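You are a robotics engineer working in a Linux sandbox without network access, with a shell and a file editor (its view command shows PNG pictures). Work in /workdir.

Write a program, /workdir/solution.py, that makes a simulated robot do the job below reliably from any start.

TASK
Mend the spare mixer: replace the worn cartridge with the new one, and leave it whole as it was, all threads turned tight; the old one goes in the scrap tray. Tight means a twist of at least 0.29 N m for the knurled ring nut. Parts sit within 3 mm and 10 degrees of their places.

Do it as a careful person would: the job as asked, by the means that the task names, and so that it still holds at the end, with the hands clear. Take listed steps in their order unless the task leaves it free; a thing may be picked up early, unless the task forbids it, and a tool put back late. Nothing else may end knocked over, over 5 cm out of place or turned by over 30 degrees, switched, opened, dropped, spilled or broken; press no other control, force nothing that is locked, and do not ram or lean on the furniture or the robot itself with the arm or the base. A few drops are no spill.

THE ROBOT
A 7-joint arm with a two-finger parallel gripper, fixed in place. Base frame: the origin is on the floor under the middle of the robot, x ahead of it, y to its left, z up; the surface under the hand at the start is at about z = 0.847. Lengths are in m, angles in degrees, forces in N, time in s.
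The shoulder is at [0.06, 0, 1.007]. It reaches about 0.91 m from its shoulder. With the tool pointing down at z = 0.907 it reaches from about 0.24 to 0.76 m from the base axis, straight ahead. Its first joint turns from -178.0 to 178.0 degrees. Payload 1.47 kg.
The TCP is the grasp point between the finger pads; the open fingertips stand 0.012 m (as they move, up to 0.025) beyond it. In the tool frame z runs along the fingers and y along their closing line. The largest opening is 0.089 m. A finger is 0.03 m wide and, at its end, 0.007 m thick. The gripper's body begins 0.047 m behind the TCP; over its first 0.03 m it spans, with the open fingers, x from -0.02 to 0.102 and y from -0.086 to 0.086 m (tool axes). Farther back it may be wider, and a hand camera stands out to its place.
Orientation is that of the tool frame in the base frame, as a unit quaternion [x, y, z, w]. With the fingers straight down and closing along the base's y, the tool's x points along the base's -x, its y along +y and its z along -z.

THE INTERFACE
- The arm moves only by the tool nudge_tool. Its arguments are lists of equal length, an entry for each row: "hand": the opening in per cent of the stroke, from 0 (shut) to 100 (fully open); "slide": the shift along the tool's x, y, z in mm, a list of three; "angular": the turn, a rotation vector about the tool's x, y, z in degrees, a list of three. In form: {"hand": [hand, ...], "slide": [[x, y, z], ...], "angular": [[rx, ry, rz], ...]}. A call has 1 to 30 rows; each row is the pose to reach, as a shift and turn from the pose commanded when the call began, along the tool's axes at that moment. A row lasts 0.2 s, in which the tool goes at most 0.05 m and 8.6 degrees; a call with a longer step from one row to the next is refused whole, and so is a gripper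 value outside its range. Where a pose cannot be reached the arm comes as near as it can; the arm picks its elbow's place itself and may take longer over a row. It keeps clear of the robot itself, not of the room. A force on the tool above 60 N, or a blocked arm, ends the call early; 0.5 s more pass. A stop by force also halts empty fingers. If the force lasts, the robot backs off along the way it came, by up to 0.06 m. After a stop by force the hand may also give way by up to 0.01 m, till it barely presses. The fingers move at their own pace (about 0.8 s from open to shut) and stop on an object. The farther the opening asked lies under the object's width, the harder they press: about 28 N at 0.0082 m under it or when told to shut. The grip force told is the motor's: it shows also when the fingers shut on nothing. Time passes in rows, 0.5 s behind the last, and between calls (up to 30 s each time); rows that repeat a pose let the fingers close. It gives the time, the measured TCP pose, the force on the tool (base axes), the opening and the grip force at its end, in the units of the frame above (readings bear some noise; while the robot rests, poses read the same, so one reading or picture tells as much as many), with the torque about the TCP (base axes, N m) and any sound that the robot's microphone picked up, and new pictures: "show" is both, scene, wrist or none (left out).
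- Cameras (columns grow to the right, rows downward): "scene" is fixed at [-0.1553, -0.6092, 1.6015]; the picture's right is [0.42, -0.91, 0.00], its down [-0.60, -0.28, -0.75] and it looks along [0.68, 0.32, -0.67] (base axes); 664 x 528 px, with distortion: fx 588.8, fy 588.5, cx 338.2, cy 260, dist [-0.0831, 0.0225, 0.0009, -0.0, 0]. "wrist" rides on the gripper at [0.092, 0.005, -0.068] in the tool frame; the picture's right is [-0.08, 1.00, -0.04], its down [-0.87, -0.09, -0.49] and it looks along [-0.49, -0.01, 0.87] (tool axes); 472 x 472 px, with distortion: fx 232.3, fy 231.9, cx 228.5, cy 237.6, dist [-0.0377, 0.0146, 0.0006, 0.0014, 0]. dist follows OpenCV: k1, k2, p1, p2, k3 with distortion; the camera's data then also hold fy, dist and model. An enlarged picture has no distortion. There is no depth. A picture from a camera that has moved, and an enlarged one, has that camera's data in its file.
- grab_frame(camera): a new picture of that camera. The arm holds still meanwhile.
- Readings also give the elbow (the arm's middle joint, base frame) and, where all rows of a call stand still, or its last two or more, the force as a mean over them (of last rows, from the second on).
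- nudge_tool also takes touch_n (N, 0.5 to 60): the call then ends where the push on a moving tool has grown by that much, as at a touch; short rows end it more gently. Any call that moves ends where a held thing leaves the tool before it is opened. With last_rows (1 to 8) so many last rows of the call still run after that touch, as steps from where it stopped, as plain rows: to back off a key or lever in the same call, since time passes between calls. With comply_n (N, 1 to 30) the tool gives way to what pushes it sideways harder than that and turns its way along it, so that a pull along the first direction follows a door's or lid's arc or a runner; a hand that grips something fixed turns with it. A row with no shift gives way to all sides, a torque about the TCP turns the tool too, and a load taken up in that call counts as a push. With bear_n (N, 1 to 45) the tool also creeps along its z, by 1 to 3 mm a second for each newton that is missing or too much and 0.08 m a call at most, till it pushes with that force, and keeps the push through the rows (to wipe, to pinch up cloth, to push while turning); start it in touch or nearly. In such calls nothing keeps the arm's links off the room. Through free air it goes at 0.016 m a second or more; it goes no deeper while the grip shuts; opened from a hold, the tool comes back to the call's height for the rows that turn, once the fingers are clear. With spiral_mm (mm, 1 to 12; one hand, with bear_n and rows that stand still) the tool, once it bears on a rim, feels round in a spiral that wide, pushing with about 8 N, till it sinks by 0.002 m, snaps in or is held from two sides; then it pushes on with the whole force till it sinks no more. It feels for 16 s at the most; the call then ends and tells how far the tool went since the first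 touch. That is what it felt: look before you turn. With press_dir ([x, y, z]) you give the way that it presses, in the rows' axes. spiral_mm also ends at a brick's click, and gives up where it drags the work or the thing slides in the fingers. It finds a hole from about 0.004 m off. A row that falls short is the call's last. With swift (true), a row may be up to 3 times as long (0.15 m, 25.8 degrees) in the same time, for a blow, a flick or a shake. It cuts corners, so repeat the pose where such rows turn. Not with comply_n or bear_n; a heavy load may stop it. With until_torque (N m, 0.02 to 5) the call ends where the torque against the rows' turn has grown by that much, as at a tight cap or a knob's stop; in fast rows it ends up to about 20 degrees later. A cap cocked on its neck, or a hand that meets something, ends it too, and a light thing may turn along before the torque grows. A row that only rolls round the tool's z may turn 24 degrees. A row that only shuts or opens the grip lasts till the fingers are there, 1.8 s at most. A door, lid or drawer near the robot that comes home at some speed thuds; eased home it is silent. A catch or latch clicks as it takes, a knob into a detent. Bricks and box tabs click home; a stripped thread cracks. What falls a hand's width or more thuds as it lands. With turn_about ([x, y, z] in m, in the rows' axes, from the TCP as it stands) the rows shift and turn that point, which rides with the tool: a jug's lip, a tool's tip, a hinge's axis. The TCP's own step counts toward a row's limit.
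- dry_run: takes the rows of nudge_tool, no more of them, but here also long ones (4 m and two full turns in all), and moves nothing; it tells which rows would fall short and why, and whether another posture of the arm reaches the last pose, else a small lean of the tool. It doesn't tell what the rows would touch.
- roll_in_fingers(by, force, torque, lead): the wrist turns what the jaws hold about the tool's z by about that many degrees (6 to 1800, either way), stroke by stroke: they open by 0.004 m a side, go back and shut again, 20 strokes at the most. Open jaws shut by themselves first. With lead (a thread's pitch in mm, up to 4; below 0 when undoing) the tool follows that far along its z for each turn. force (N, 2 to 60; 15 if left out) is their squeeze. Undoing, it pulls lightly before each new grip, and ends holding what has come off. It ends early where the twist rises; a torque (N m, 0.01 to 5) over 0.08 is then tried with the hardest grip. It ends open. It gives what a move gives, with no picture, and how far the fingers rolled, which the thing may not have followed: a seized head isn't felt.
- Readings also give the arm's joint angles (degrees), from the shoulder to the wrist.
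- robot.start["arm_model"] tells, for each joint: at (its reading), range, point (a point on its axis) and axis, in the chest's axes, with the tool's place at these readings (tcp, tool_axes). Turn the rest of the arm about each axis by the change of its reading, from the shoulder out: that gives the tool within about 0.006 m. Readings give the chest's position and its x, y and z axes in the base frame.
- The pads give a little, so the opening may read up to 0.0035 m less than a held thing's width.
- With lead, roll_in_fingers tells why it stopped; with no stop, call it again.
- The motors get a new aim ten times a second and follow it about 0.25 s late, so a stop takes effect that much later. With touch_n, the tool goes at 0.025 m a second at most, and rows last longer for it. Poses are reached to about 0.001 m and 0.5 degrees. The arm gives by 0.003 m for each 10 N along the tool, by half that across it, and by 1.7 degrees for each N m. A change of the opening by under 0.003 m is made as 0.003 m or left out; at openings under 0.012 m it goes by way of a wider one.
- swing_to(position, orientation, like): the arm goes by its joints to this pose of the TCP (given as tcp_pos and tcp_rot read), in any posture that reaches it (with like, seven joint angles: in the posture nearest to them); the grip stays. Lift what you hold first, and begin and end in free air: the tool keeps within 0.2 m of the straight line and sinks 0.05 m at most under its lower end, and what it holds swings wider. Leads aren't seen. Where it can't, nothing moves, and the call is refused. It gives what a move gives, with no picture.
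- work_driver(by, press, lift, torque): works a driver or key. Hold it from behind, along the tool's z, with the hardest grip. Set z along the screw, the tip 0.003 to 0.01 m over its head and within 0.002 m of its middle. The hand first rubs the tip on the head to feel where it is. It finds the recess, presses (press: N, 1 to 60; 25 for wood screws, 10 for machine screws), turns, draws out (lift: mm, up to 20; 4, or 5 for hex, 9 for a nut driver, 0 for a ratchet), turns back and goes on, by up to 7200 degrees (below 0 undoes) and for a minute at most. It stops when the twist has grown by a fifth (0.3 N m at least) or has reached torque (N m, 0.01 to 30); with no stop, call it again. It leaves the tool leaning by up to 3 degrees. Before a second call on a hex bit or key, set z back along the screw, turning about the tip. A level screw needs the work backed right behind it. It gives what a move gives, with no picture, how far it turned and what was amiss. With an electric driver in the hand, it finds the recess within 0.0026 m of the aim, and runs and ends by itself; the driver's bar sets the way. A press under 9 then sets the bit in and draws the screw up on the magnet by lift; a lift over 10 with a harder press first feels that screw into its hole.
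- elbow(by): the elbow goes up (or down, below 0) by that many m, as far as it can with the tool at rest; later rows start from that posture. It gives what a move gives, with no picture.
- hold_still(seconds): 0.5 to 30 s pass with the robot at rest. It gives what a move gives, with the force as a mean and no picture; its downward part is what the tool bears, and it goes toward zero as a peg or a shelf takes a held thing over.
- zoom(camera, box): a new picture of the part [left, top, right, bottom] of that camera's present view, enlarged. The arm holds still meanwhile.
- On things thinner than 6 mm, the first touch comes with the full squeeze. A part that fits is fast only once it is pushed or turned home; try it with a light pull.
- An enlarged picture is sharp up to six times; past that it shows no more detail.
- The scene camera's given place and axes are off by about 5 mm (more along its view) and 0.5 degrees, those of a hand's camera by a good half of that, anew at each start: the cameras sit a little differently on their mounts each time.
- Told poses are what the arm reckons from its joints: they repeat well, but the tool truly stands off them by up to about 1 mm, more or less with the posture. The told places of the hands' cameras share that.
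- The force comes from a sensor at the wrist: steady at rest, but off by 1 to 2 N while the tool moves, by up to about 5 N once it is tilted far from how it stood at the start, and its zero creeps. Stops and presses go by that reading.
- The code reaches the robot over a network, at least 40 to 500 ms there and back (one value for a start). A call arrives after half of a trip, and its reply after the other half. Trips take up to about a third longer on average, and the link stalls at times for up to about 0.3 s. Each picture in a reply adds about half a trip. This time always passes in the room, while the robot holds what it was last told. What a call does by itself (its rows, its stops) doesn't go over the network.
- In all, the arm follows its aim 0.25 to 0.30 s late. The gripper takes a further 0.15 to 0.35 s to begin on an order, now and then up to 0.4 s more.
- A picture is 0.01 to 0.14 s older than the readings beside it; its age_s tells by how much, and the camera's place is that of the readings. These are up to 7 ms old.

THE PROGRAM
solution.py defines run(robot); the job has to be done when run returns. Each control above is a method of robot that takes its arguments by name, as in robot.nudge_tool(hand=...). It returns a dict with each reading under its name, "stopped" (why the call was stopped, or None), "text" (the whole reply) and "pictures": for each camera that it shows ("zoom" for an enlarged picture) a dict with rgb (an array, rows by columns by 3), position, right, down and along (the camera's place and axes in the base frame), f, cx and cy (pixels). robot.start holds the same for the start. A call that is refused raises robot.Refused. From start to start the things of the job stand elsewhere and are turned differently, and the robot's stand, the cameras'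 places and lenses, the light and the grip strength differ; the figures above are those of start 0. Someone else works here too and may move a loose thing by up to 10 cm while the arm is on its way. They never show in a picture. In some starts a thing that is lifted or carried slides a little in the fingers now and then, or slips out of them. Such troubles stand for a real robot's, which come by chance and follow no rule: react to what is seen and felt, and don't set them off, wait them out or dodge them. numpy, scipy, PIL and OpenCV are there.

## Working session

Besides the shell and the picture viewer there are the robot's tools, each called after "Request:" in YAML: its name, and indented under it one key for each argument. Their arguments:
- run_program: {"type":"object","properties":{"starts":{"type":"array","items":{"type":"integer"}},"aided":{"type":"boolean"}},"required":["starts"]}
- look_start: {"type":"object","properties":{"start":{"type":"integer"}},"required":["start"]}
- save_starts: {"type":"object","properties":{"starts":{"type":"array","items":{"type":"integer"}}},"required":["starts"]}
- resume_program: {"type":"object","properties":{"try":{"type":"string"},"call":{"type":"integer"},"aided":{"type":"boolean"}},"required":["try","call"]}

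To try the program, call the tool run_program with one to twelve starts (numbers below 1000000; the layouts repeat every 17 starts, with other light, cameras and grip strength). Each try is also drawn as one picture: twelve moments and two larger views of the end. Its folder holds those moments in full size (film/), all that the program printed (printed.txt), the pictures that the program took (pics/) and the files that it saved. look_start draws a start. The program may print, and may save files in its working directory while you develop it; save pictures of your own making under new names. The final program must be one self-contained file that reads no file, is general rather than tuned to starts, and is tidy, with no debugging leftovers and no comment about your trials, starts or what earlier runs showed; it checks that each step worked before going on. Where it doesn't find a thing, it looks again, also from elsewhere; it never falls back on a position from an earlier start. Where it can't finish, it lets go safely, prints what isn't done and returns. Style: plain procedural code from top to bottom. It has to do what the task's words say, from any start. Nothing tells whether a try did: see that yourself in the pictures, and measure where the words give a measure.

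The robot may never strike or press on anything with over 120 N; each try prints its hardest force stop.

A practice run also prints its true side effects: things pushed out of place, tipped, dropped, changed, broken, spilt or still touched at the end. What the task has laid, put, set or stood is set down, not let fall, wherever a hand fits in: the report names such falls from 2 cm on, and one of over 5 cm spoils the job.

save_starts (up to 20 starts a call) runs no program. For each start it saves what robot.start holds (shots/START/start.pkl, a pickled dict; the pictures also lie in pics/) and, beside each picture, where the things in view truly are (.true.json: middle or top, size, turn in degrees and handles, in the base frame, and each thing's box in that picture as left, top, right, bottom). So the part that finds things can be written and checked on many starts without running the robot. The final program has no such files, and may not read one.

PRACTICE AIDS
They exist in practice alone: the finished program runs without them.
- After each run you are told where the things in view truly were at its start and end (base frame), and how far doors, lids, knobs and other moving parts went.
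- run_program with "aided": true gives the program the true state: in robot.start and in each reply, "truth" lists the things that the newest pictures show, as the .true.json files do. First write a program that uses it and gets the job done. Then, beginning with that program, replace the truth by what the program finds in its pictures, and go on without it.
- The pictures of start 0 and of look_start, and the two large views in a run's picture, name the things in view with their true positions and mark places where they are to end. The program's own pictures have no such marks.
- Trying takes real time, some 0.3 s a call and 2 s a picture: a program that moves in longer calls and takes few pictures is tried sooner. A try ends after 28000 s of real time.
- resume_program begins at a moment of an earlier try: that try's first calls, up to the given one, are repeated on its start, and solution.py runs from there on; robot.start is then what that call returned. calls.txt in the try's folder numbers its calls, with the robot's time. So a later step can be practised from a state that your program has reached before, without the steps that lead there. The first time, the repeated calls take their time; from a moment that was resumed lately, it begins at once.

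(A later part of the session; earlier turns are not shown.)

```bash
cd /workdir && sed -n 1,520p dev/core.py
```

```text
"""Replaces the worn cartridge of a mixer tap.

The hand camera finds the work by colour and by fitting the outlines of the parts to its pictures; touch gives the
mixer's exact axis and heights. Lever, shroud and ring nut come off and are stood on free spots, the worn cartridge is
set in the scrap tray, the new one goes in, and the three parts go back on.

Lengths are in metres and angles in degrees. Shapes are in millimetres and are scaled to the mixer at hand.
"""
from itertools import product
from types import SimpleNamespace

import cv2
import numpy as np
from scipy.spatial.transform import Rotation

# A shape has a turned profile ("lathe": radius, z), blocks with and without sharp edges ("bars" and "screens": x0, x1,
# half width, z0, z1, rise along x) and flat circles ("marks": x, y, radius, z). Handle, spout and lug point along x.
LEVER = {"lathe": [(21.3, 0), (21.3, 25.4), (18.25, 28.45)], "bars": [(15, 77.8, 7.2, 21.3, 23.8, 10.2)],
         "marks": [(8.3, 5.1, 2.35, 28.45), (8.3, -5.1, 2.35, 28.45)]}
SHROUD = {"lathe": [(23.8, 0), (23.8, 25.2), (21.8, 28.6)], "marks": [(0, 0, 9.8, 28.6), (0, 0, 21.5, 0)]}
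NUT = {"lathe": [(20.6, 0), (20.6, 21.2)], "marks": [(0, 0, 9.6, 21.2), (0, 0, 17, 0)]}
CARTRIDGE = {"lathe": [(12.65, 1.6), (12.65, 29.45), (9.15, 29.45), (9.15, 46.65)],
             "bars": [(-3.5, 3.5, 3.5, 46.65, 63.4, 0), (10, 16, 2.35, 21.85, 29.3, 0)]}
BOARD = {"bars": [(-60.7, 60.7, 75.75, 0, 15, 0)]}
STAND = {"lathe": [(28.4, 15), (23.8, 24.6), (23.8, 91.2), (16, 110)], "bars": [(-50.5, 70.85, 75.75, 0, 15, 0)],
         "screens": [(0, 112, 11, 50, 88, 0), (-12, 12, 100, 0, 8, 0)]}
MIXER = {"lathe": [(28.4, 15), (23.8, 24.6), (23.8, 91.2), (23.8, 116.4), (21.8, 119.8), (9, 119.8), (9, 124.45),
                   (21.3, 124.45), (21.3, 149.8), (18.25, 152.9)],
         "bars": STAND["bars"] + [(15, 77.8, 7.2, 145.7, 148.3, 10.2)], "screens": STAND["screens"],
         "marks": [(8.3, 5.1, 2.35, 152.9), (8.3, -5.1, 2.35, 152.9)]}

# seat: height of the part's foot on the mixer; top: its own height on the axis; shoulder: the level above which it is
# gripped; width: its width there; waist: the level at which it is gripped when it lies on its side; entry: below this
# height over the seat it can no longer catch on a rim; rests: the tilts and spins in which it can come to rest.
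RING_RESTS = [(0, 0), (90, 0), (180, 0)]
PARTS = {
    "lever": SimpleNamespace(shape=LEVER, seat=124.45, top=28.45, shoulder=0, width=42.2, waist=-3, entry=3.5,
                             rests=[(0, 0), (90, 80), (90, -80), (183, 0)]),
    "shroud": SimpleNamespace(shape=SHROUD, seat=91.2, top=28.6, shoulder=0, width=47.2, waist=16, entry=5,
                              rests=RING_RESTS),
    "nut": SimpleNamespace(shape=NUT, seat=98.5, top=21.2, shoulder=0, width=40.5, waist=16, entry=3, rests=RING_RESTS),
    "worn cartridge": SimpleNamespace(shape=CARTRIDGE, seat=81, top=63.4, shoulder=30, width=18, waist=14, entry=26,
                                      rests=[(0, 0), (90, 60), (90, 135), (90, -135), (90, -60)]),
}
PARTS["new cartridge"] = PARTS["worn cartridge"]
STEM_WIDTH = 0.007
STEM_TOP = 145          # mm
NUT_TIGHT = 92          # mm, foot of the nut when it is screwed home
PITCH = 1.5             # mm

# Log ratios red/green and blue/green, less those of the table: middle and half width.
TINTS = {"table": ((0, 0), (0.052, 0.1)), "wood": ((0.3, -0.19), (0.14, 0.15)),
         "red": ((0.95, -0.05), (0.4, 0.5)), "blue": ((-0.3, 0.7), (0.55, 0.45))}
MIXER_PLAY = [0.01, 0.01, 0.01, 0, 0, 0.05, 0.05, 0.05]       # how far a rough fit of the mixer may be off
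MOUNT_PLAY = [0.002, 0.002, 0.004, 0.004, 0.004, 0.004]     # how far the camera may sit off its data, m and rad

SHOULDER = np.array([0.06, 0, 1.007])
ARM_LENGTH = 0.642              # from the shoulder to the wrist joint
WRIST_UP, WRIST_IN = 0.247, 0.076   # the wrist joint behind the TCP, and off the tool's axis
FLIP = np.diag([1.0, -1, -1])   # between the tool's axes and the hand's, whose z is up when the fingers point down
TIPS = 0.0245                   # nearly shut fingertips beyond the TCP
OPENING = 0.0889
MAX_TWIST = 155
CELL = 0.005
UP = np.array([0, 0, 1.0])

arm = SimpleNamespace()
site = SimpleNamespace()


class Mishap(Exception):
    """A step did not come out as it should."""


# ---------------------------------------------------------------- geometry

def unit(angle):
    return np.array([np.cos(np.radians(angle)), np.sin(np.radians(angle)), 0 * angle]).T


def heading(v):
    return np.degrees(np.arctan2(v[..., 1], v[..., 0]))


def wrap(angle):
    return (angle + 180) % 360 - 180


def apart(a, b):
    return np.linalg.norm((a - b)[..., :2], axis=-1)


def turn(axes, angles):
    return Rotation.from_euler(axes, angles, degrees=True).as_matrix()


def grid(*spans):
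    """All points of a box round zero; a span is half the length and the step."""
    axes = [np.arange(-round(half / step), round(half / step) + 1) * step for half, step in spans]
    return np.stack(np.meshgrid(*axes, indexing="ij"), -1).reshape(-1, len(axes))


def upright(shape, p, yaw, scale):
    """A body: a shape with its place, its turn, and its scale across and along its z."""
    return {"shape": shape, "p": np.array(p, float), "R": turn("z", yaw), "scale": np.array(scale, float)}


def placed(body, points):
    return body["p"] + np.asarray(points) @ (body["R"] * body["scale"][[0, 0, 1]] / 1000).T


def carried(body, p, R):
    """The body as seen from outside a frame that stands at p, R."""
    return dict(body, p=p + R @ body["p"], R=R @ body["R"])


def yaw_of(body):
    return heading(body["R"][:, 0])


def pieces(body):
    """The corner points of the body's convex pieces."""
    shape, groups = body["shape"], []
    for x0, x1, half, z0, z1, rise in shape.get("bars", []) + shape.get("screens", []):
        groups.append([(x, y, z + lift) for x, lift in ((x0, 0), (x1, rise)) for y in (-half, half) for z in (z0, z1)])
    if "lathe" in shape:
        groups.append(np.vstack([r * unit(np.arange(0, 360, 30)) + z * UP for r, z in shape["lathe"]]))
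    return [placed(body, group) for group in groups]


def inside(shape, points, skin=0.3):
    x, y, z = np.moveaxis(points, -1, 0)
    hit = np.zeros(x.shape, bool)
    if "lathe" in shape:
        radii, levels = np.array(shape["lathe"], float).T
        hit = np.hypot(x, y) + skin < np.minimum(*(np.interp(z + dz, levels, radii, 0, 0) for dz in (-skin, skin)))
    for x0, x1, half, z0, z1, rise in shape.get("bars", []) + shape.get("screens", []):
        level = z - rise * (x - x0) / (x1 - x0)
        hit |= (x > x0 + skin) & (x < x1 - skin) & (abs(y) < half - skin) & (level > z0 + skin) & (level < z1 - skin)
    return hit


def outline(shape, eye, step):
    """Points and tangents of those edges of a shape that an eye sees."""
    lathe = shape.get("lathe", [])
    lines, points, tangents = [], [], []
    for (r, z0), (_, z1) in zip(lathe, lathe[1:]):
        if z1 - z0 > 8 and np.hypot(*eye[:2]) > 1.5 * r:
            for side in (1, -1):
                flank = r * unit(heading(eye) + side * np.degrees(np.arccos(r / np.hypot(*eye[:2]))))
                lines.append((flank + z0 * UP, flank + z1 * UP))
    for x0, x1, half, z0, z1, rise in shape.get("bars", []):
        low, top = ([(x0, -half, z), (x1, -half, z + rise), (x1, half, z + rise), (x0, half, z)] for z in (z0, z1))
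        lines += [*zip(top, top[1:] + top[:1]), *zip(low, low[1:] + low[:1]), *zip(low, top)]
    for a, b in np.array(lines, float):
        length = np.linalg.norm(b - a)
        count = int(np.clip(length, 8, 70) / step)
        points.append(a + np.linspace(0.15, 0.85, count)[:, None] * (b - a))
        tangents.append(np.tile((b - a) / length, (count, 1)))
    for x, y, r, z in shape.get("marks", []) + [(0, 0, r, z) for r, z in lathe]:
        angles = np.linspace(0, 360, int(max(6.3 * r, 30) / step), endpoint=False)
        points.append((x, y, z) + r * unit(angles))
        tangents.append(unit(angles + 90))
    points, tangents = np.vstack(points), np.vstack(tangents)
    rays = (eye - points) / np.linalg.norm(eye - points, axis=1)[:, None]
    hidden = inside(shape, points + np.geomspace(0.7, 170, 40)[:, None, None] * rays).any(0)
    seen = ~hidden & (abs((rays * tangents).sum(1)) < 0.96)
    return points[seen], tangents[seen]


# ---------------------------------------------------------------- pictures

def as_view(picture):
    """An undistorted, smoothed picture with its pinhole camera and a field of edge directions."""
    K = np.array([[picture["f"], 0, picture["cx"]], [0, picture.get("fy", picture["f"]), picture["cy"]], [0, 0, 1.0]])
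    rgb = np.ascontiguousarray(picture["rgb"])
    if "dist" in picture:
        maps = cv2.initUndistortRectifyMap(K, np.array(picture["dist"], float), None, K, rgb.shape[1::-1], cv2.CV_32FC1)
        rgb = cv2.remap(rgb, *maps, cv2.INTER_LINEAR, borderMode=cv2.BORDER_REPLICATE)
    tone = cv2.GaussianBlur(rgb.astype(np.float32), (0, 0), 1.0)
    logs = np.log(tone + 12)
    gx, gy = (cv2.Sobel(logs, cv2.CV_32F, *order, scale=0.125) for order in ((1, 0), (0, 1)))
    xx, yy, xy = (gx * gx).sum(2), (gy * gy).sum(2), (gx * gy).sum(2)
    grain = np.sqrt(np.percentile(xx + yy, 35))
    edges = np.dstack([xx - yy, 2 * xy]) / (xx + yy + (3 * grain + 0.01) ** 2)[..., None]
    return {"K": K, "eye": np.array(picture["position"], float),
            "axes": np.array([picture["right"], picture["down"], picture["along"]], float).T,
            "tone": tone, "chroma": cv2.GaussianBlur(logs[..., [0, 2]] - logs[..., [1]], (0, 0), 0.8),
            "grain": grain, "edges": edges.astype(np.float32)}


def remount(view, fix):
    """The view with its camera shifted and turned along its own axes."""
    return dict(view, eye=view["eye"] + view["axes"] @ fix[:3],
                axes=view["axes"] @ Rotation.from_rotvec(fix[3:]).as_matrix())


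def project(view, points):
    h = (points - view["eye"]) @ (view["axes"] @ view["K"].T)
    return h[..., :2] / np.maximum(h[..., 2:], 1e-3)


def sample(image, uv):
    uv = np.clip(uv, -9, 9999).astype(np.float32)
    return cv2.remap(image, uv[..., 0], uv[..., 1], cv2.INTER_LINEAR)


def likeness(view, colour):
    """How like a colour each pixel is, from 0 to 1. The table round the work serves as the white balance."""
    seen = sample(view["chroma"], project(view, site.cells[50:-50:4, 50:-50:4])).reshape(-1, 2)
    seen = seen[seen.any(1)]
    if len(seen) < 20:
        seen = view["chroma"][::20, ::20].reshape(-1, 2)
    table = np.median(seen[seen[:, 0] <= np.percentile(seen[:, 0], 60)], 0)
    middle, width = TINTS[colour]
    return 0.5 ** ((((view["chroma"] - table - middle) / width) ** 2).sum(2) ** 2).astype(np.float32)


def edge_points(view, body, step):
    """The body's visible edge points: in its own frame, in the picture, and their normals there."""
    eye = 1000 * body["R"].T @ (view["eye"] - body["p"]) / body["scale"][[0, 0, 1]]
    points, tangents = outline(body["shape"], eye, step)
    uv = project(view, placed(body, points))
    along = project(view, placed(body, points + 0.1 * tangents)) - uv
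    return points, uv, along[:, ::-1] * [1, -1] / (np.linalg.norm(along, axis=1)[:, None] + 1e-9)


def match(views, bodies, shifts, slack):
    """Moves each body by the shift at which its edges best follow the pictures' and ranks them, best first."""
    fields, ranked = [], []
    for view in views:
        blur = max(1.0, slack * view["K"][0, 0] / np.linalg.norm(bodies[0]["p"] - view["eye"]))
        fields.append(cv2.GaussianBlur(view["edges"], (0, 0), blur) * float(np.hypot(1, blur / 2)))
    for body in bodies:
        total = np.zeros(len(shifts))
        for view, field in zip(views, fields):
            points, _, n = edge_points(view, body, 4.0)
            seen = sample(field, project(view, placed(body, points) + shifts[:, None]))
            along = seen[..., 0] * (n[:, 0] ** 2 - n[:, 1] ** 2) + seen[..., 1] * 2 * n[:, 0] * n[:, 1]
            total += np.minimum(along, 1).mean(1)
        ranked.append(dict(body, p=body["p"] + shifts[total.argmax()], score=total.max() / len(views)))
    return sorted(ranked, key=lambda body: -body["score"])


def nearest_edges(view, uv, normals, reach):
    """For each point the pixels along its normal to the nearest edge, and how clear that edge is."""
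    offsets = np.arange(-np.ceil(reach) - 2, np.ceil(reach) + 2.5, 0.5)
    across, side = uv[:, None] + offsets[:, None] * normals[:, None], normals[:, None, ::-1] * [1, -1]
    line = np.mean([sample(view["tone"], across + k * side) for k in (-3, -1.5, 0, 1.5, 3)], 0)
    step = np.linalg.norm(line[:, 2:] - line[:, :-2], axis=2)
    left, mid, right = step[:, :-2], step[:, 1:-1], step[:, 2:]
    contrast = (mid / (line[:, 2:-2].mean(2) + 12)) ** 2
    clear = contrast / (contrast + (2 * view["grain"] + 0.01) ** 2) * (mid >= left) * (mid > right)
    best = np.arange(len(uv)), (clear * np.exp(-(offsets[2:-2] / reach) ** 2)).argmax(1)
    fraction = 0.25 * (right[best] - left[best]) / np.maximum(2 * mid[best] - left[best] - right[best], 1e-6)
    within = ((uv > reach + 5) & (uv < np.array(view["tone"].shape[1::-1]) - reach - 6)).all(1)
    return offsets[2:-2][best[1]] + np.clip(fraction, -0.5, 0.5), clear[best] * within


def nudged(body, x):
    return dict(body, p=body["p"] + x[:3], R=Rotation.from_rotvec(x[3:6]).as_matrix() @ body["R"],
                scale=body["scale"] + x[6:8])


def refine(views, body, play, slack):
    """Draws the body's edges onto the pictures'; its score is the share of them that land.

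    play tells how far these may be off: place (3), turn (3, rad), scale (2) and the camera's mount (6). Each single
    camera may also be a little off to its sides.
    """
    play = np.diag(np.r_[play, np.zeros(14 - len(play)), [0.0004] * 2 * len(views)])
    play = play[play.any(1)]
    q = np.zeros(len(play))
    for share in (1, 1, 1, 0.7, 0.7, 0.5, 0.5, 0.35, 0.25, 0.2, 0.15, 0.1, 0.1):
        trials = np.vstack([q @ play, q @ play + 0.01 * play])
        bodies = [nudged(body, x) for x in trials]
        A, b, hits = [np.eye(len(q))], [-q], []
        for i, view in enumerate(views):
            reach = max(2.0, share * slack * view["K"][0, 0] / np.linalg.norm(body["p"] - view["eye"]))
            cameras = [remount(view, x[8:14] + np.r_[x[14 + 2 * i:16 + 2 * i], 0, 0, 0, 0]) for x in trials]
            points, uv, normals = edge_points(cameras[0], bodies[0], 1.5)
            miss, clear = nearest_edges(view, uv, normals, reach)
            weight = clear / (1 + (2 * miss / reach) ** 2) / (1.2 + 0.15 * reach)
            moved = np.array([project(camera, placed(trial, points)) for camera, trial in zip(cameras, bodies)])
            A.append(((moved[1:] - uv) * normals).sum(2).T / 0.01 * weight[:, None])
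            b.append(miss * weight)
            hits.append((clear > 0.4) & (abs(miss) < 1.5))
        q += np.linalg.lstsq(np.vstack(A), np.concatenate(b), rcond=None)[0]
    return dict(nudged(body, q @ play), mount=(q @ play)[8:14], score=np.concatenate(hits).mean())


# ---------------------------------------------------------------- the arm

def hand_pose():
    return np.array(arm.reply["tcp_pos"], float), Rotation.from_quat(arm.reply["tcp_rot"]).as_matrix() @ FLIP


def tcp():
    return hand_pose()[0]


def force():
    return np.array(arm.reply.get("mean force", arm.reply["force"]), float)


def stance(p, yaw, lean=0):
    """A pose as radius and bearing from the shoulder, height, the wrist's twist, and the lean toward the camera."""
    bearing = heading(p - SHOULDER)
    return np.stack(np.broadcast_arrays(apart(p, SHOULDER), bearing, p[..., 2], wrap(bearing - yaw), lean), -1)


def stance_now():
    p, R = hand_pose()
    return stance(p, heading(R[:, 1]) - 90, np.degrees(np.arctan2(R[2, 0], R[2, 2])))


def pose_of(stances):
    radius, bearing, z, twist, lean = np.asarray(stances).T
    p = SHOULDER + (radius * unit(bearing).T).T + np.multiply.outer(z - SHOULDER[2], UP)
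    return p, turn("ZY", np.array([bearing - twist, -lean]).T)


def wrists(stances):
    """Where the wrist joint stands in each stance, seen from the shoulder."""
    places, turns = pose_of(stances)
    across = np.cross(turns[..., 2], np.cross(unit(stances[..., 1]), turns[..., 2]))
    across /= np.linalg.norm(across, axis=-1, keepdims=True)
    return places + WRIST_UP * turns[..., 2] - WRIST_IN * across - SHOULDER


def overreach(stances):
    return np.maximum(np.linalg.norm(wrists(stances), axis=-1) - ARM_LENGTH, 0)


def ceiling(stances):
    """The greatest height to which each stance can be raised."""
    x, y, z = wrists(stances).T
    return stances[..., 2] - z + np.sqrt(np.maximum(ARM_LENGTH ** 2 - x ** 2 - y ** 2, 0))


def raised(goal, by):
    return goal + [0, 0, by, 0, 0]


def send(slides, turns=None, **options):
    """Runs rows, keeps track of what is heard and held, and tells why the call stopped, if it did."""
    turns = np.zeros((len(slides), 3)) if turns is None else turns
    arm.reply = arm.robot.nudge_tool(hand=[arm.hand] * len(slides), slide=np.asarray(slides, float).tolist(),
                                     angular=np.asarray(turns, float).tolist(), **options)
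    text, stopped = arm.reply["text"], arm.reply["stopped"]
    if "snap" in text or "pop" in text:
        arm.snapped = text.rfind("snap") > text.rfind("pop")
    if arm.load and ("left the tool" in (stopped or "") or arm.reply["finger_gap"] < 0.003):
        name, arm.load = arm.load["name"], None
        if apart(tcp(), site.stand["p"]) < 0.11:
            site.parts[name] = seated(name)
        raise Mishap(f"the {name} slipped out of the fingers")
    return stopped


def follow(stances, step=0.03, **options):
    """Moves through the stances. A stop is an answer where a touch is asked for, and a mishap elsewhere."""
    path = [stance_now()]
    for goal in stances:
        d = goal - path[-1]
        length = np.linalg.norm([d[0], np.radians(d[1]) * max(goal[0], path[-1][0]), d[2]])
        count = int(max(length / step, np.hypot(d[1] - d[3], d[4]) / 7)) + 1
        path += list(np.linspace(path[-1], goal, count + 1)[1:])
    for chunk in np.array_split(np.array(path[1:]), (len(path) + 22) // 24):
        (p, R), (places, turns) = hand_pose(), pose_of(chunk)
        stopped = send(1000 * (places - p) @ R @ FLIP, Rotation.from_matrix(R.T @ turns).as_rotvec(degrees=True) @ FLIP,
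                       **options)
        if stopped and "touch_n" not in options:
            raise Mishap(stopped)
        if stopped:
            return stopped
    return None


def creep(stances):
    if follow(stances, 0.005, touch_n=5):
        raise Mishap("the hand met something on its way")


def settle(goal):
    """Goes to a stance and takes up what the joints' friction leaves over."""
    follow([goal], 0.015)
    for _ in range(3):
        if np.linalg.norm(tcp() - pose_of(goal)[0]) < 0.0005:
            break
        follow([goal + (stance_now() - goal) * [0.4, 0.4, 0.4, 0, 0]])


def swing(goal):
    """Goes by the joints to a stance in free air, with the elbow up and in line; tells whether the arm could."""
    p, R = pose_of(goal)
    try:
        arm.reply = arm.robot.swing_to(position=p.tolist(), like=[float(goal[1]), 0, 0, 90, 0, 90, float(goal[3])],
                                       orientation=Rotation.from_matrix(R @ FLIP).as_quat().tolist())
    except arm.robot.Refused:
        return False
    return True


def go_to_height(z, step=0.02, **options):
    goal = stance_now()
    goal[2] = z
    return follow([goal], step, **options)


def shift(by):
    """A small step that ends at rest, so that the force reads true."""
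    return send([1000 * np.asarray(by) @ hand_pose()[1] @ FLIP] * 3)


def roll(angle, sink=0, step=22, **options):
    """Turns the wrist clockwise, as seen from above, while it sinks by so many millimetres."""
    shares = np.linspace(0, 1, int(abs(angle) / step) + 2)[1:, None]
    return send(shares * sink * UP, shares * angle * UP, **options)


def jaws(gap):
    arm.hand = float(np.clip(100 * gap / OPENING, 0, 100))
    send([[0, 0, 0]])


def force_at_rest():
    shift([0, 0, 0])
    return force()


def give_way(load):
    """The sideways step that takes most of this load off the tool."""
    return 0.0001 * load * [1, 1, 0] * (np.hypot(*load[:2]) > 2.5)


def ease(zero):
    """Lets the arm's springiness out, so that it does not jump when the fingers open."""
    for _ in range(12):
        load = force() - zero
        if np.linalg.norm(load) < 4:
            break
        shift(give_way(load) + 0.0003 * load[2] * UP)


def push(z, limit, zero):
    """Pushes down ever harder, up to a force, and tells whether the tool got to a height or a snap was heard."""
    for _ in range(25):
        load = force() - zero
        if tcp()[2] < z or arm.snapped:
            return True
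        if load[2] > limit or shift(give_way(load) - min(0.003, 0.0004 * (limit + 4 - load[2])) * UP):
            break
    return False


def pull(z, zero):
    """Pulls the held part up to a height, and tells whether it came.

    Where the shoulder can pull no harder, the elbow goes aside to lighten its load. After that the part is wriggled.
    """
    span, stalls = arm.reply["finger_gap"], 0
    for _ in range(40):
        before, load = tcp()[2], force() - zero
        if stalls > 4 or arm.reply["finger_gap"] < span - 0.004:
            break
        if before > z:
            return True
        shift(give_way(load) + 0.003 * UP)
        if tcp()[2] < before + 0.001 and load[2] - 1.5 < (force() - zero)[2] < -15:
            stalls += 1
            shift(give_way(force() - zero))
            if stalls == 1:
                arm.reply = arm.robot.elbow(by=-0.055)
            else:
                for angle in (6, -12, 6):
                    roll(angle, step=3)
    return False


def wide_view():
    return remount(as_view(arm.robot.grab_frame(camera="wrist")["pictures"]["wrist"]), arm.mount)


def close_view(point, radius):
    """An enlarged view of a ball round a point."""
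    p, R = hand_pose()
    local = R.T @ (point - p)
    size = np.array(arm.camera["tone"].shape[1::-1])
    half = radius * arm.camera["K"][0, 0] / ((local - arm.camera["eye"]) @ arm.camera["axes"][:, 2])
    half = np.clip(half, 25, size.min() / 2 - 1)
    middle = np.clip(project(arm.camera, local), half, size - half)
    reply = arm.robot.zoom(camera="wrist", box=[int(v) for v in (*(middle - half), *(middle + half))])
    return remount(as_view(reply["pictures"]["zoom"]), arm.mount)


# ---------------------------------------------------------------- the map of the table

def disc(radius):
    return cv2.getStructuringElement(cv2.MORPH_ELLIPSE, (2 * radius + 1, 2 * radius + 1))


def filled(size, corners):
    return cv2.fillConvexPoly(np.zeros(size[:2], np.uint8), cv2.convexHull(np.int32(np.clip(corners, -9e3, 9e3))), 1)


def cell_of(points):
    return np.clip(np.round((points - site.cells[0, 0])[..., :2] / CELL).astype(int), 0, len(site.cells) - 1)


def lookup(chart, points):
    return chart[tuple(np.moveaxis(cell_of(points), -1, 0))]


def centre_map(centre):
    site.cells = centre + grid((110 * CELL, CELL), (110 * CELL, CELL), (0, 1)).reshape(221, 221, 3)


def overlay(views, masks, level):
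    """The sum of the views' masks on a plane at that level over the table."""
```

```bash
cd /workdir && sed -n 520,960p dev/core.py
```

```text
    """The sum of the views' masks on a plane at that level over the table."""
    return sum(sample(mask, project(view, site.cells + level * UP)) for view, mask in zip(views, masks))


def peaks(heat, radius):
    """The strength and place of each blob of about this radius, strongest first."""
    heat = np.subtract(*(cv2.GaussianBlur(np.float32(heat), (0, 0), k * radius / CELL) for k in (0.7, 1.8)))
    tops = (heat == cv2.dilate(heat, disc(int(1.5 * radius / CELL)))) & (heat > 0.15 * heat.max())
    return sorted(zip(heat[tops], site.cells[tops]), key=lambda peak: -peak[0])[:12]


def find_tray():
    votes = overlay(site.views, [likeness(view, "red") for view in site.views], 0.02)
    for (_, place), share in product(peaks(votes ** 2, 0.06), (0.6, 0.45)):
        middle = tuple(cell_of(place))
        labels = cv2.connectedComponents(np.uint8(votes > share * cv2.dilate(votes, disc(5))[middle]))[1]
        label = cv2.dilate(np.float32(labels), disc(5))[middle]
        centre, (length, width), yaw = cv2.minAreaRect(np.float32(site.cells[labels == label][:, :2]))
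        solid = (labels == label).sum() * CELL ** 2 > 0.7 * length * width
        if solid and 0.075 < min(length, width) and max(length, width) < 0.19:
            shape = {"bars": [(-500 * length, 500 * length, 500 * width, 0, 28, 0)]}
            return upright(shape, [*centre, place[2]], yaw, [1, 1])
    raise Mishap("the scrap tray is not in sight")


def open_ground(view, slack):
    """Where a picture shows the bare table or, within so many pixels, the board or the tray."""
    mask = np.uint8((likeness(view, "table") > 0.5) & (np.linalg.norm(view["edges"], axis=2) < 0.65))
    for body, colour in ((site.stand, "wood"), (site.tray, "red")):
        area = cv2.dilate(filled(mask.shape, project(view, pieces(body)[0])), disc(4))
        mask |= cv2.dilate(area & (likeness(view, colour) > 0.3), disc(slack))
    return cv2.dilate(cv2.erode(mask, disc(2)), disc(3))


def afloat(masks, free, level):
    """Where something at this level hides free ground in two views: the lid of a glass jar, say."""
    unfingered, votes = cv2.erode(np.max(masks, 0), disc(4)), 0
    for view, mask in zip(site.views, masks):
        behind = site.cells + (site.cells - view["eye"]) * level / (view["eye"][2] - site.cells[0, 0, 2] - level)
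        votes += overlay([view], [unfingered & ~mask], level) & lookup(free, behind)
    return cv2.dilate(cv2.erode(np.uint8((votes >= 2) & (overlay(site.views, masks, level) == 0)), disc(4)), disc(6))


def draw_map():
    """Carves the space over the table: it is free wherever two views see open ground through it."""
    site.tray = find_tray()
    masks = [open_ground(view, 5) for view in site.views]
    solid = np.uint8(overlay(site.views, masks, 0.01) < 2)
    free, overhang = 1 - solid, cv2.dilate(solid, disc(4))
    site.heights = np.zeros(solid.shape, np.float32)
    for level in np.arange(0.01, 0.3, 0.01):
        solid = cv2.dilate(solid, disc(1)) & overhang | (level < 0.19 and afloat(masks, free, level))
        solid &= overlay(site.views, masks, level) < 2
        site.heights[solid > 0] = level + 0.015
    site.ground = np.float32(overlay(site.views, [open_ground(view, 1) for view in site.views], 0.02))


def obstacles(margins=(1, 3, 6)):
    """Heights over the table, the known things by their shapes, once for each margin of so many cells."""
    known = np.zeros_like(site.heights)
    for body in (site.stand, site.tray, *site.parts.values()):
        for corners in pieces(body):
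            area = filled(known.shape, cell_of(corners)[:, ::-1])
            site.heights[cv2.dilate(area, disc(3)) > 0] = 0
            known = np.maximum(known, area * np.float32(corners[:, 2].max() - site.stand["p"][2]))
        if body is site.tray:
            known[cv2.erode(area, disc(1)) > 0] = 0.001
    return np.dstack([cv2.dilate(np.maximum(known, site.heights), disc(margin)) for margin in margins])


def hand_points(gap, step=0.02):
    """Points on the underside of fingers, knuckles, body, camera, plug and wrist, and of what is held."""
    slabs = [(-0.015, 0.015, gap / 2 + 0.009, -0.024), (-0.015, 0.015, gap / 2 + 0.04, 0.02),
             (-0.03, 0.03, 0.086, 0.045), (0, 0.12, 0.03, 0.04), (-0.07, 0.05, 0.06, 0.08), (-0.1, 0.1, 0.1, 0.19)]
    points = [(x, y, z) for x0, x1, half, z in slabs for x in np.linspace(x0, x1, int((x1 - x0) / step) + 2)
              for y in np.linspace(-half, half, int(2 * half / step) + 2)]
    for corners in pieces(arm.load) if arm.load else []:
        points += [*corners, corners.mean(0), arm.load["p"]]
    return np.array(points)


def hang(lean):
    """How far the hand, or what it holds, reaches under the TCP."""
    return -(hand_points(0) @ turn("y", -lean)[2]).min()


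def intrusion(stances, gap):
    """How far the hand would have to rise from each stance to clear all things by a narrow, fair and wide margin."""
    places, turns = pose_of(stances)
    points = places[:, None] + hand_points(gap) @ turns.transpose(0, 2, 1)
    heights = lookup(obstacles(), points)
    return np.where(heights > 0, site.stand["p"][2] + heights - points[..., 2:], -1).max(1)


def strain(stances):
    """A cost for each stance: the ends of the reach and of the wrist's range."""
    radius, twist = stances[:, 0], abs(stances[:, 3])
    return 5000 * overreach(stances) + 100 * np.maximum(0.3 - radius, 0) + 100 * (twist > MAX_TWIST) + 0.0002 * twist


def awkwardness(stances, gap):
    return strain(stances) + np.maximum(intrusion(stances, gap), 0) @ [100, 20, 2]


def crowding(goal, gap):
    """A cost for the area that the hand shares with things. Its low parts count most, as the map overrates heights."""
    p, R = pose_of(goal)
    points = p + hand_points(gap, CELL) @ R.T
    heights = points[:, 2] - level(0)[2] + 0.005
    shared = np.exp(-heights / 0.05) @ (lookup(obstacles((0, 1, 3, 6)), points) > heights[:, None])
    return np.sqrt(shared) @ [1.5, 0.5, 0.15, 0.03]


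def travel(goal):
    """Goes up, across and down toward a stance, as far down as the map shows it clear."""
    start, routes, gap = stance_now(), [], arm.reply["finger_gap"]
    d = goal - start
    count = int(max(np.hypot(d[0], np.radians(d[1]) * goal[0]) / 0.022, np.hypot(d[1] - d[3], d[4]) / 6.5)) + 2
    for bend in (0, 0.07, 0.14, 0.21):
        path = np.linspace(start, goal, count + int(bend / 0.015))
        path[:, 0] -= np.minimum(bend * np.sin(np.linspace(0, np.pi, len(path))), np.maximum(path[:, 0] - 0.28, 0))
        needed = path[:, 2] + intrusion(path, gap)[:, 1] + 0.02
        path[:, 2] = np.clip(ceiling(path), min(start[2], goal[2]), max(needed.max(), start[2], goal[2]))
        routes.append((30 * max((needed - path[:, 2]).max(), 0.01) + 100 * overreach(path).max() + bend, path))
    path = min(routes, key=lambda route: route[0])[1]
    if overreach(path[-1]) > 0.006 or path[-1, 2] < goal[2] - 0.03:
        raise Mishap("the place is out of reach")
    end = goal.copy()
    end[2] = min(path[-1, 2], goal[2] + max(intrusion(goal[None], gap)[0, 0] + 0.01, 0))
    if intrusion(path, gap)[:, 0].max() > 0:
        creep([*path, end])
    else:
        follow([*path, end])


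def lower_to(goal):
    creep([goal])
    settle(goal)


def rise():
    """Straight up, till the fingers and what they hold are over the stem or the parts.

    If the first joint has wound away from the hand's bearing, the arm goes on up and takes its usual posture again.
    """
    here = stance_now()
    over = level(STEM_TOP + 15 if apart(tcp(), site.stand["p"]) < 0.06 else 70)[2] + hang(here[4]) + 0.015
    go_to_height(max(here[2], min(over, ceiling(here))), 0.01)
    if abs(arm.reply["joint angles"][0] - here[1]) > (100 if arm.load else 60):
        go_high()
        swing(stance_now())


def level(millimetres):
    """The point on the mixer's axis at this nominal height."""
    return placed(site.stand, millimetres * UP)


# ---------------------------------------------------------------- finding things

def go_high():
    """Up to the height of the start, drawing the arm in as far as that needs."""
    here = stance_now()
    inner = min(here[0], WRIST_IN + np.sqrt((ARM_LENGTH - 0.007) ** 2 - (arm.high + WRIST_UP - SHOULDER[2]) ** 2))
    if here[2] < arm.high - 0.01:
        travel(np.array([inner, here[1], arm.high, here[3], 0]))


def survey():
    """Wide views from high up, from beyond the work, from its sides and from before it."""
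    radius, bearing = stance(site.centre, 0)[:2]
    far = min(radius + 0.05, 0.15 + np.sqrt(0.63 ** 2 - (arm.high + 0.206 - SHOULDER[2]) ** 2))
    near, beside = max(radius - 0.25, 0.3), max(far - 0.2, 0.3)
    go_high()
    if not arm.load:
        jaws(OPENING)
    site.views = []
    for r, side, twist, lean in ((near, 22, -140, 0), (beside, 38, -45, 0), (far, 14, 0, 20), (far, -14, 0, 20),
                                 (beside, -38, 45, 0), (near, -22, 140, 0)):
        goal = np.array([r, bearing + side + site.swerve, arm.high, twist, lean])
        follow([goal], 0.04)
        if abs(arm.reply["joint angles"][0] - goal[1]) > 20:
            swing(goal)
        site.views.append(wide_view())


def look_at(point, radius, slant, twist):
    """An enlarged view of a ball round a point, from a handy stance near this twist that has a free line of sight.

    For a point that is hard to get at, the hand leans back and looks ahead.
    """
    yaws, distances, leans = np.reshape(np.meshgrid(range(0, 360, 15), (0.18, 0.22, 0.27, 0.33), (0, 30)), (3, -1))
    eyes = point + distances[:, None] * turn("ZY", np.c_[yaws, np.where(leans, -slant, slant)])[..., 2]
    options = stance(eyes - turn("ZY", np.c_[yaws, -leans]) @ arm.camera["eye"], yaws, leans)
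    sight = np.linspace(point, eyes, 24)[8:]
    hidden = (lookup(obstacles(), sight)[..., 0] > sight[..., 2] - level(0)[2]).any(0)
    cost = awkwardness(options, 0.07) + hidden + 4 * distances + 0.1 * leans + 0.002 * abs(options[:, 3] - twist)
    travel(options[cost.argmin()])
    return close_view(point, radius)


def board_places(views):
    """Where the views agree on a wooden patch of the board's size, at any likely height, clearest first."""
    masks = [likeness(view, "wood") for view in views]
    found, places = [], []
    for height in np.arange(-0.12, 0.15, 0.015) if len(views) > 1 else [0.015]:
        found += [(value, place + height * UP) for value, place in peaks(overlay(views, masks, height) ** 2, 0.06)]
    for _, place in sorted(found, key=lambda peak: -peak[0]):
        if 0.38 < apart(place, SHOULDER) < 0.8 and all(apart(place, other) > 0.09 for other in places):
            places.append(place)
    return places


def fit_mixer(views, place):
    """Fits the board, then the whole mixer on it, and with them the camera's seat on its bracket."""
    boards = [upright(BOARD, place + 0.015 * UP, yaw, [s, s]) for yaw in range(0, 180, 6) for s in (0.88, 0.97, 1.07)]
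    board = match(views, boards, grid((0.056, 0.008), (0.056, 0.008), (0.06, 0.012)), 0.005)[0]
    board = refine(views, board, [0.02, 0.02, 0.02, 0, 0, 0.1, 0.1, 0], 0.012)
    wide = board["scale"][0]
    mixers = [upright(MIXER, board["p"] - 0.01 * wide * unit(yaw), yaw, [wide, tall])
              for yaw in (yaw_of(board), yaw_of(board) + 180) for tall in np.arange(0.76, 1.22, 0.02)]
    mixer = match(views, mixers, grid((0.004, 0.002), (0.004, 0.002), (0.009, 0.003)), 0.0015)[0]
    return refine(views, mixer, MIXER_PLAY + MOUNT_PLAY, 0.006)


def adopt(mixer, fix):
    """Takes this as the mixer's pose, with all its parts on it, and corrects the camera's mount."""
    arm.mount = arm.mount + fix
    site.views = [remount(view, fix) for view in site.views]
    site.stand = dict(mixer, shape=STAND)
    site.parts = {name: seated(name) for name in ("lever", "shroud", "nut", "worn cartridge")}
    centre_map(mixer["p"])
    draw_map()
    site.first_ground = site.ground


def seated(name):
    return dict(site.stand, name=name, shape=PARTS[name].shape, p=level(PARTS[name].seat))


def first_guesses():
    """Places to look for the mixer: where the scene camera sees wood, where it points, and to either side of that."""
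    along = site.scene["axes"][:, 2]
    aim = site.scene["eye"] + along * (arm.high - 0.375 - site.scene["eye"][2]) / along[2]
    centre_map(aim)
    return board_places([site.scene])[:2] + [SHOULDER + turn("z", side) @ (aim - SHOULDER) for side in (0, 30, -30)]


def find_mixer():
    """Surveys the next of the guessed places, maps the table round it and fits the mixer from close by."""
    site.centre = site.guesses.pop(0)
    site.guesses.append(site.centre)
    survey()
    site.stand = None
    centre_map(site.centre)
    places = board_places(site.views + [site.scene])[:4] or [site.centre]
    mixer = max((fit_mixer(site.views, place) for place in places), key=lambda fit: fit["score"])
    if mixer["score"] > 0.4 and apart(mixer["p"], site.centre) > 0.08:
        site.guesses.insert(0, mixer["p"])
        raise Mishap("the views are not centred on the mixer")
    if mixer["score"] < 0.5:
        raise Mishap("the mixer is not in sight")
    adopt(mixer, mixer["mount"])
    views = [look_at(level(160), 0.09, slant, twist) for slant, twist in ((30, 85), (5, 0), (30, -85))]
    mixer = refine(site.views + views, mixer, MIXER_PLAY + MOUNT_PLAY, 0.006)
    if mixer["score"] < 0.62:
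        raise Mishap("the close views do not show the mixer")
    adopt(mixer, mixer["mount"])


def covers(body, place):
    """Whether a place is over the body's first block: the mixer's board, or the tray."""
    x0, x1, half = body["shape"]["bars"][0][:3]
    x, y, _ = 1000 * body["R"].T @ (place - body["p"]) / body["scale"][0]
    return x0 < x < x1 and abs(y) < half


def floor_under(place):
    """The point on the board, the tray's bottom or the table at a place."""
    return np.array([*place[:2], level(15 if covers(site.stand, place) else 4 if covers(site.tray, place) else 0)[2]])


def middle_of(body):
    return placed(body, PARTS[body["name"]].top / 2 * UP)


def standing(body):
    return body["R"][2, 2] > 0.7


def on_mixer(place):
    return apart(place, site.stand["p"]) < 0.01


def resting_poses(name, floor):
    """The ways in which a part can stand or lie with its middle over a point. A ring keeps its last known yaw."""
    poses, known = [], yaw_of(site.parts.get(name, site.stand))
    for tilt, spin in PARTS[name].rests:
        for yaw in range(0, 360, 10 if tilt == 90 or "bars" in PARTS[name].shape else 360):
            body = dict(seated(name), p=np.zeros(3), R=turn("ZYZ", [known + yaw, tilt, spin]))
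            lowest = min(np.vstack(pieces(body))[:, 2].min(), 0)
            poses.append(dict(body, p=floor - [*middle_of(body)[:2], lowest], tilt=tilt))
    return poses


def blueness(view, body):
    """The log ratio of blue to red over a cartridge's barrel."""
    barrel = placed(body, grid((6, 2), (6, 2), (6, 2)) + (0 if standing(body) else 12) * UP)
    return np.median(sample(view["chroma"], project(view, barrel[None])) @ [-1, 1])


def inspect(name, place):
    """Looks closely at a place from two sides; gives the part's pose if it is there."""
    floor = floor_under(place)
    jaws(0.07)
    views = [look_at(floor + 0.025 * UP, 0.1 if name == "lever" else 0.06, slant, 9 * site.swerve) for slant in (0, 31)]
    floors = np.array([floor_under(floor + step) for step in grid((0.024, 0.0015), (0.024, 0.0015), (0, 1))])
    poses = match(views, resting_poses(name, floor), floors - floor, 0.001)
    fits = []
    for tilt in {tilt for tilt, _ in PARTS[name].rests}:
        play = [0.003, 0.003, 0.002, 0.05, 0.05, 0.2] if tilt else [0.003, 0.003, 0.001, 0, 0, 0.2]
        fits += [refine(views, pose, play, 0.003) for pose in [pose for pose in poses if pose["tilt"] == tilt][:3]]
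    body = max(fits, key=lambda fit: fit["score"] + 0.04 * standing(fit))
    if body["score"] < (0.58 if name == "lever" else 0.63):
        return None
    if body["shape"] is CARTRIDGE and (blueness(views[1], body) > 0) != (name == "new cartridge"):
        return None
    if name == "new cartridge" and standing(body):
        yaws = yaw_of(body) + np.arange(0, 360, 90)
        lugs = np.array([placed(dict(body, R=turn("z", yaw)), [(14.3, y, 29) for y in (-1, 0, 1)]) for yaw in yaws])
        redness = sample(views[0]["chroma"], project(views[0], lugs))[..., 0].sum(1)
        body = refine(views, dict(body, R=turn("z", yaws[redness.argmax()])), [0.001, 0.001, 0.001, 0, 0, 0.1], 0.001)
    return body


def feel_top(name, press=False):
    """The height of a part's top on the mixer, by the fingertips. They press it home first if asked."""
    top = level((NUT_TIGHT if name == "nut" else PARTS[name].seat) + PARTS[name].top) + TIPS * UP
    options = stance(top, yaw_of(site.stand) + np.arange(0, 360, 15))
    goal = options[awkwardness(options, 0.03).argmin()]
    rise()
    jaws(width("new cartridge") + 0.007 if name in ("shroud", "nut") else 0)
    travel(raised(goal, 0.03))
    lower_to(raised(goal, 0.03))
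    zero = force_at_rest()
    if follow([raised(goal, -0.014)], 0.002, touch_n=3) and press:
        push(0, 46, zero)
        ease(zero)
        settle(raised(goal, tcp()[2] - top[2] + 0.005))
        follow([raised(goal, -0.014)], 0.002, touch_n=3)
    height = tcp()[2] - TIPS
    follow([raised(goal, 0.035)])
    return height


def feel_for(name):
    """Gives the part's pose if the fingertips meet it on the mixer, and notes how high it stood at first."""
    top = feel_top(name)
    proud = top + 0.0005 - level(PARTS[name].seat + PARTS[name].top)[2]
    if proud < (-0.0075 if name == "nut" else -0.003) * site.stand["scale"][1]:
        return None
    site.tops.setdefault(PARTS[name].seat, top)
    return carried(seated(name), proud * UP, np.eye(3))


def likely_places(name):
    """Where the last survey shows blue, for the new cartridge, or else ground that has come to be covered.

    Each look in vain makes a place less likely.
    """
    if name == "new cartridge":
        heat = overlay(site.views, [likeness(view, "blue") for view in site.views], 0.015) ** 2
    else:
        heat = (site.first_ground - site.ground) / np.maximum(site.first_ground, 3)
    known = np.array([corners.mean(0) for body in site.parts.values() for corners in pieces(body)] + [level(0)])
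    found = [(value * 0.7 ** sum(apart(place, other) < 0.02 for other in site.searched), place)
             for value, place in peaks(heat, 0.015)
             if apart(known, place).min() > 0.028 and 0.2 < apart(place, SHOULDER) < 0.85]
    return [place for _, place in sorted(found, key=lambda peak: -peak[0])[:4]]


def find(name):
    """Looks for a part where it was last known to be or, if that is nowhere, wherever the last survey suggests."""
    for place in [middle_of(site.parts[name])] if name in site.parts else likely_places(name):
        site.searched.append(place)
        body = feel_for(name) if on_mixer(place) else inspect(name, place)
        if body:
            site.searched.clear()
            site.parts[name] = body
            return body
    site.parts.pop(name, None)
    raise Mishap(f"the {name} is not where it was looked for")


def gauge_mixer():
    """Sets the heights right by touching the lever."""
    error = (feel_top("lever") + 0.0005 - level(PARTS["lever"].seat + PARTS["lever"].top)[2]) * UP
    if abs(error[2]) > 0.012:
        find_mixer()
        raise Mishap("the lever is not at the height that the pictures gave")
    adopt(dict(site.stand, p=site.stand["p"] + error), np.r_[arm.camera["axes"].T @ error, 0, 0, 0])


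def centre_on_shroud():
    """Finds the mixer's axis by letting the shroud draw the shut fingers to itself, two ways."""
    point = seated("shroud")["p"] + (TIPS + 0.002) * UP
    yaws = yaw_of(site.stand) + np.array([135, 225])
    jaws(width("shroud") + 0.016)
    travel(raised(stance(point, yaws[0]), 0.065))
    for yaw in yaws:
        lower_to(stance(point, yaw))
        shut_on(width("shroud"))
        point = point + unit(yaw + 90) * ((tcp() - point) @ unit(yaw + 90))
        jaws(width("shroud") + 0.016)
    site.stand["p"] = np.array([*point[:2], site.stand["p"][2]])
    site.parts.update({name: seated(name) for name in ("shroud", "nut", "worn cartridge")})


# ---------------------------------------------------------------- handling parts

def width(name):
    return PARTS[name].width * site.stand["scale"][0] / 1000


def shut_on(span):
    """Grips something of this width. By the tray, a little more than that may be its wall, caught with the part."""
    jaws(0)
    shift([0, 0, 0])
    if not -0.004 < arm.reply["finger_gap"] - span < (0.0018 if apart(tcp(), site.tray["p"]) < 0.09 else 0.004):
        jaws(span + 0.016)
        raise Mishap("the part is not between the fingers")


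def holds(body, lean):
    """How a part can be held as it lies: the lowest point for the fingertips, the hand's yaw, the width between the
    fingers, and a cost. A standing part is best held in a way that also suits the mixer; a lying one at its middle."""
    part, axis, mm = PARTS[body["name"]], body["R"][:, 2], body["scale"] / 1000
    radius, length, lever = part.shape["lathe"][0][0] * mm[0], part.top * mm[1], body["name"] == "lever"
    if standing(body):
        span = width(body["name"])
        angles = np.array([a for a in range(0, 360, 15) if not lever or abs(unit(a)[1]) < 0.6])
```

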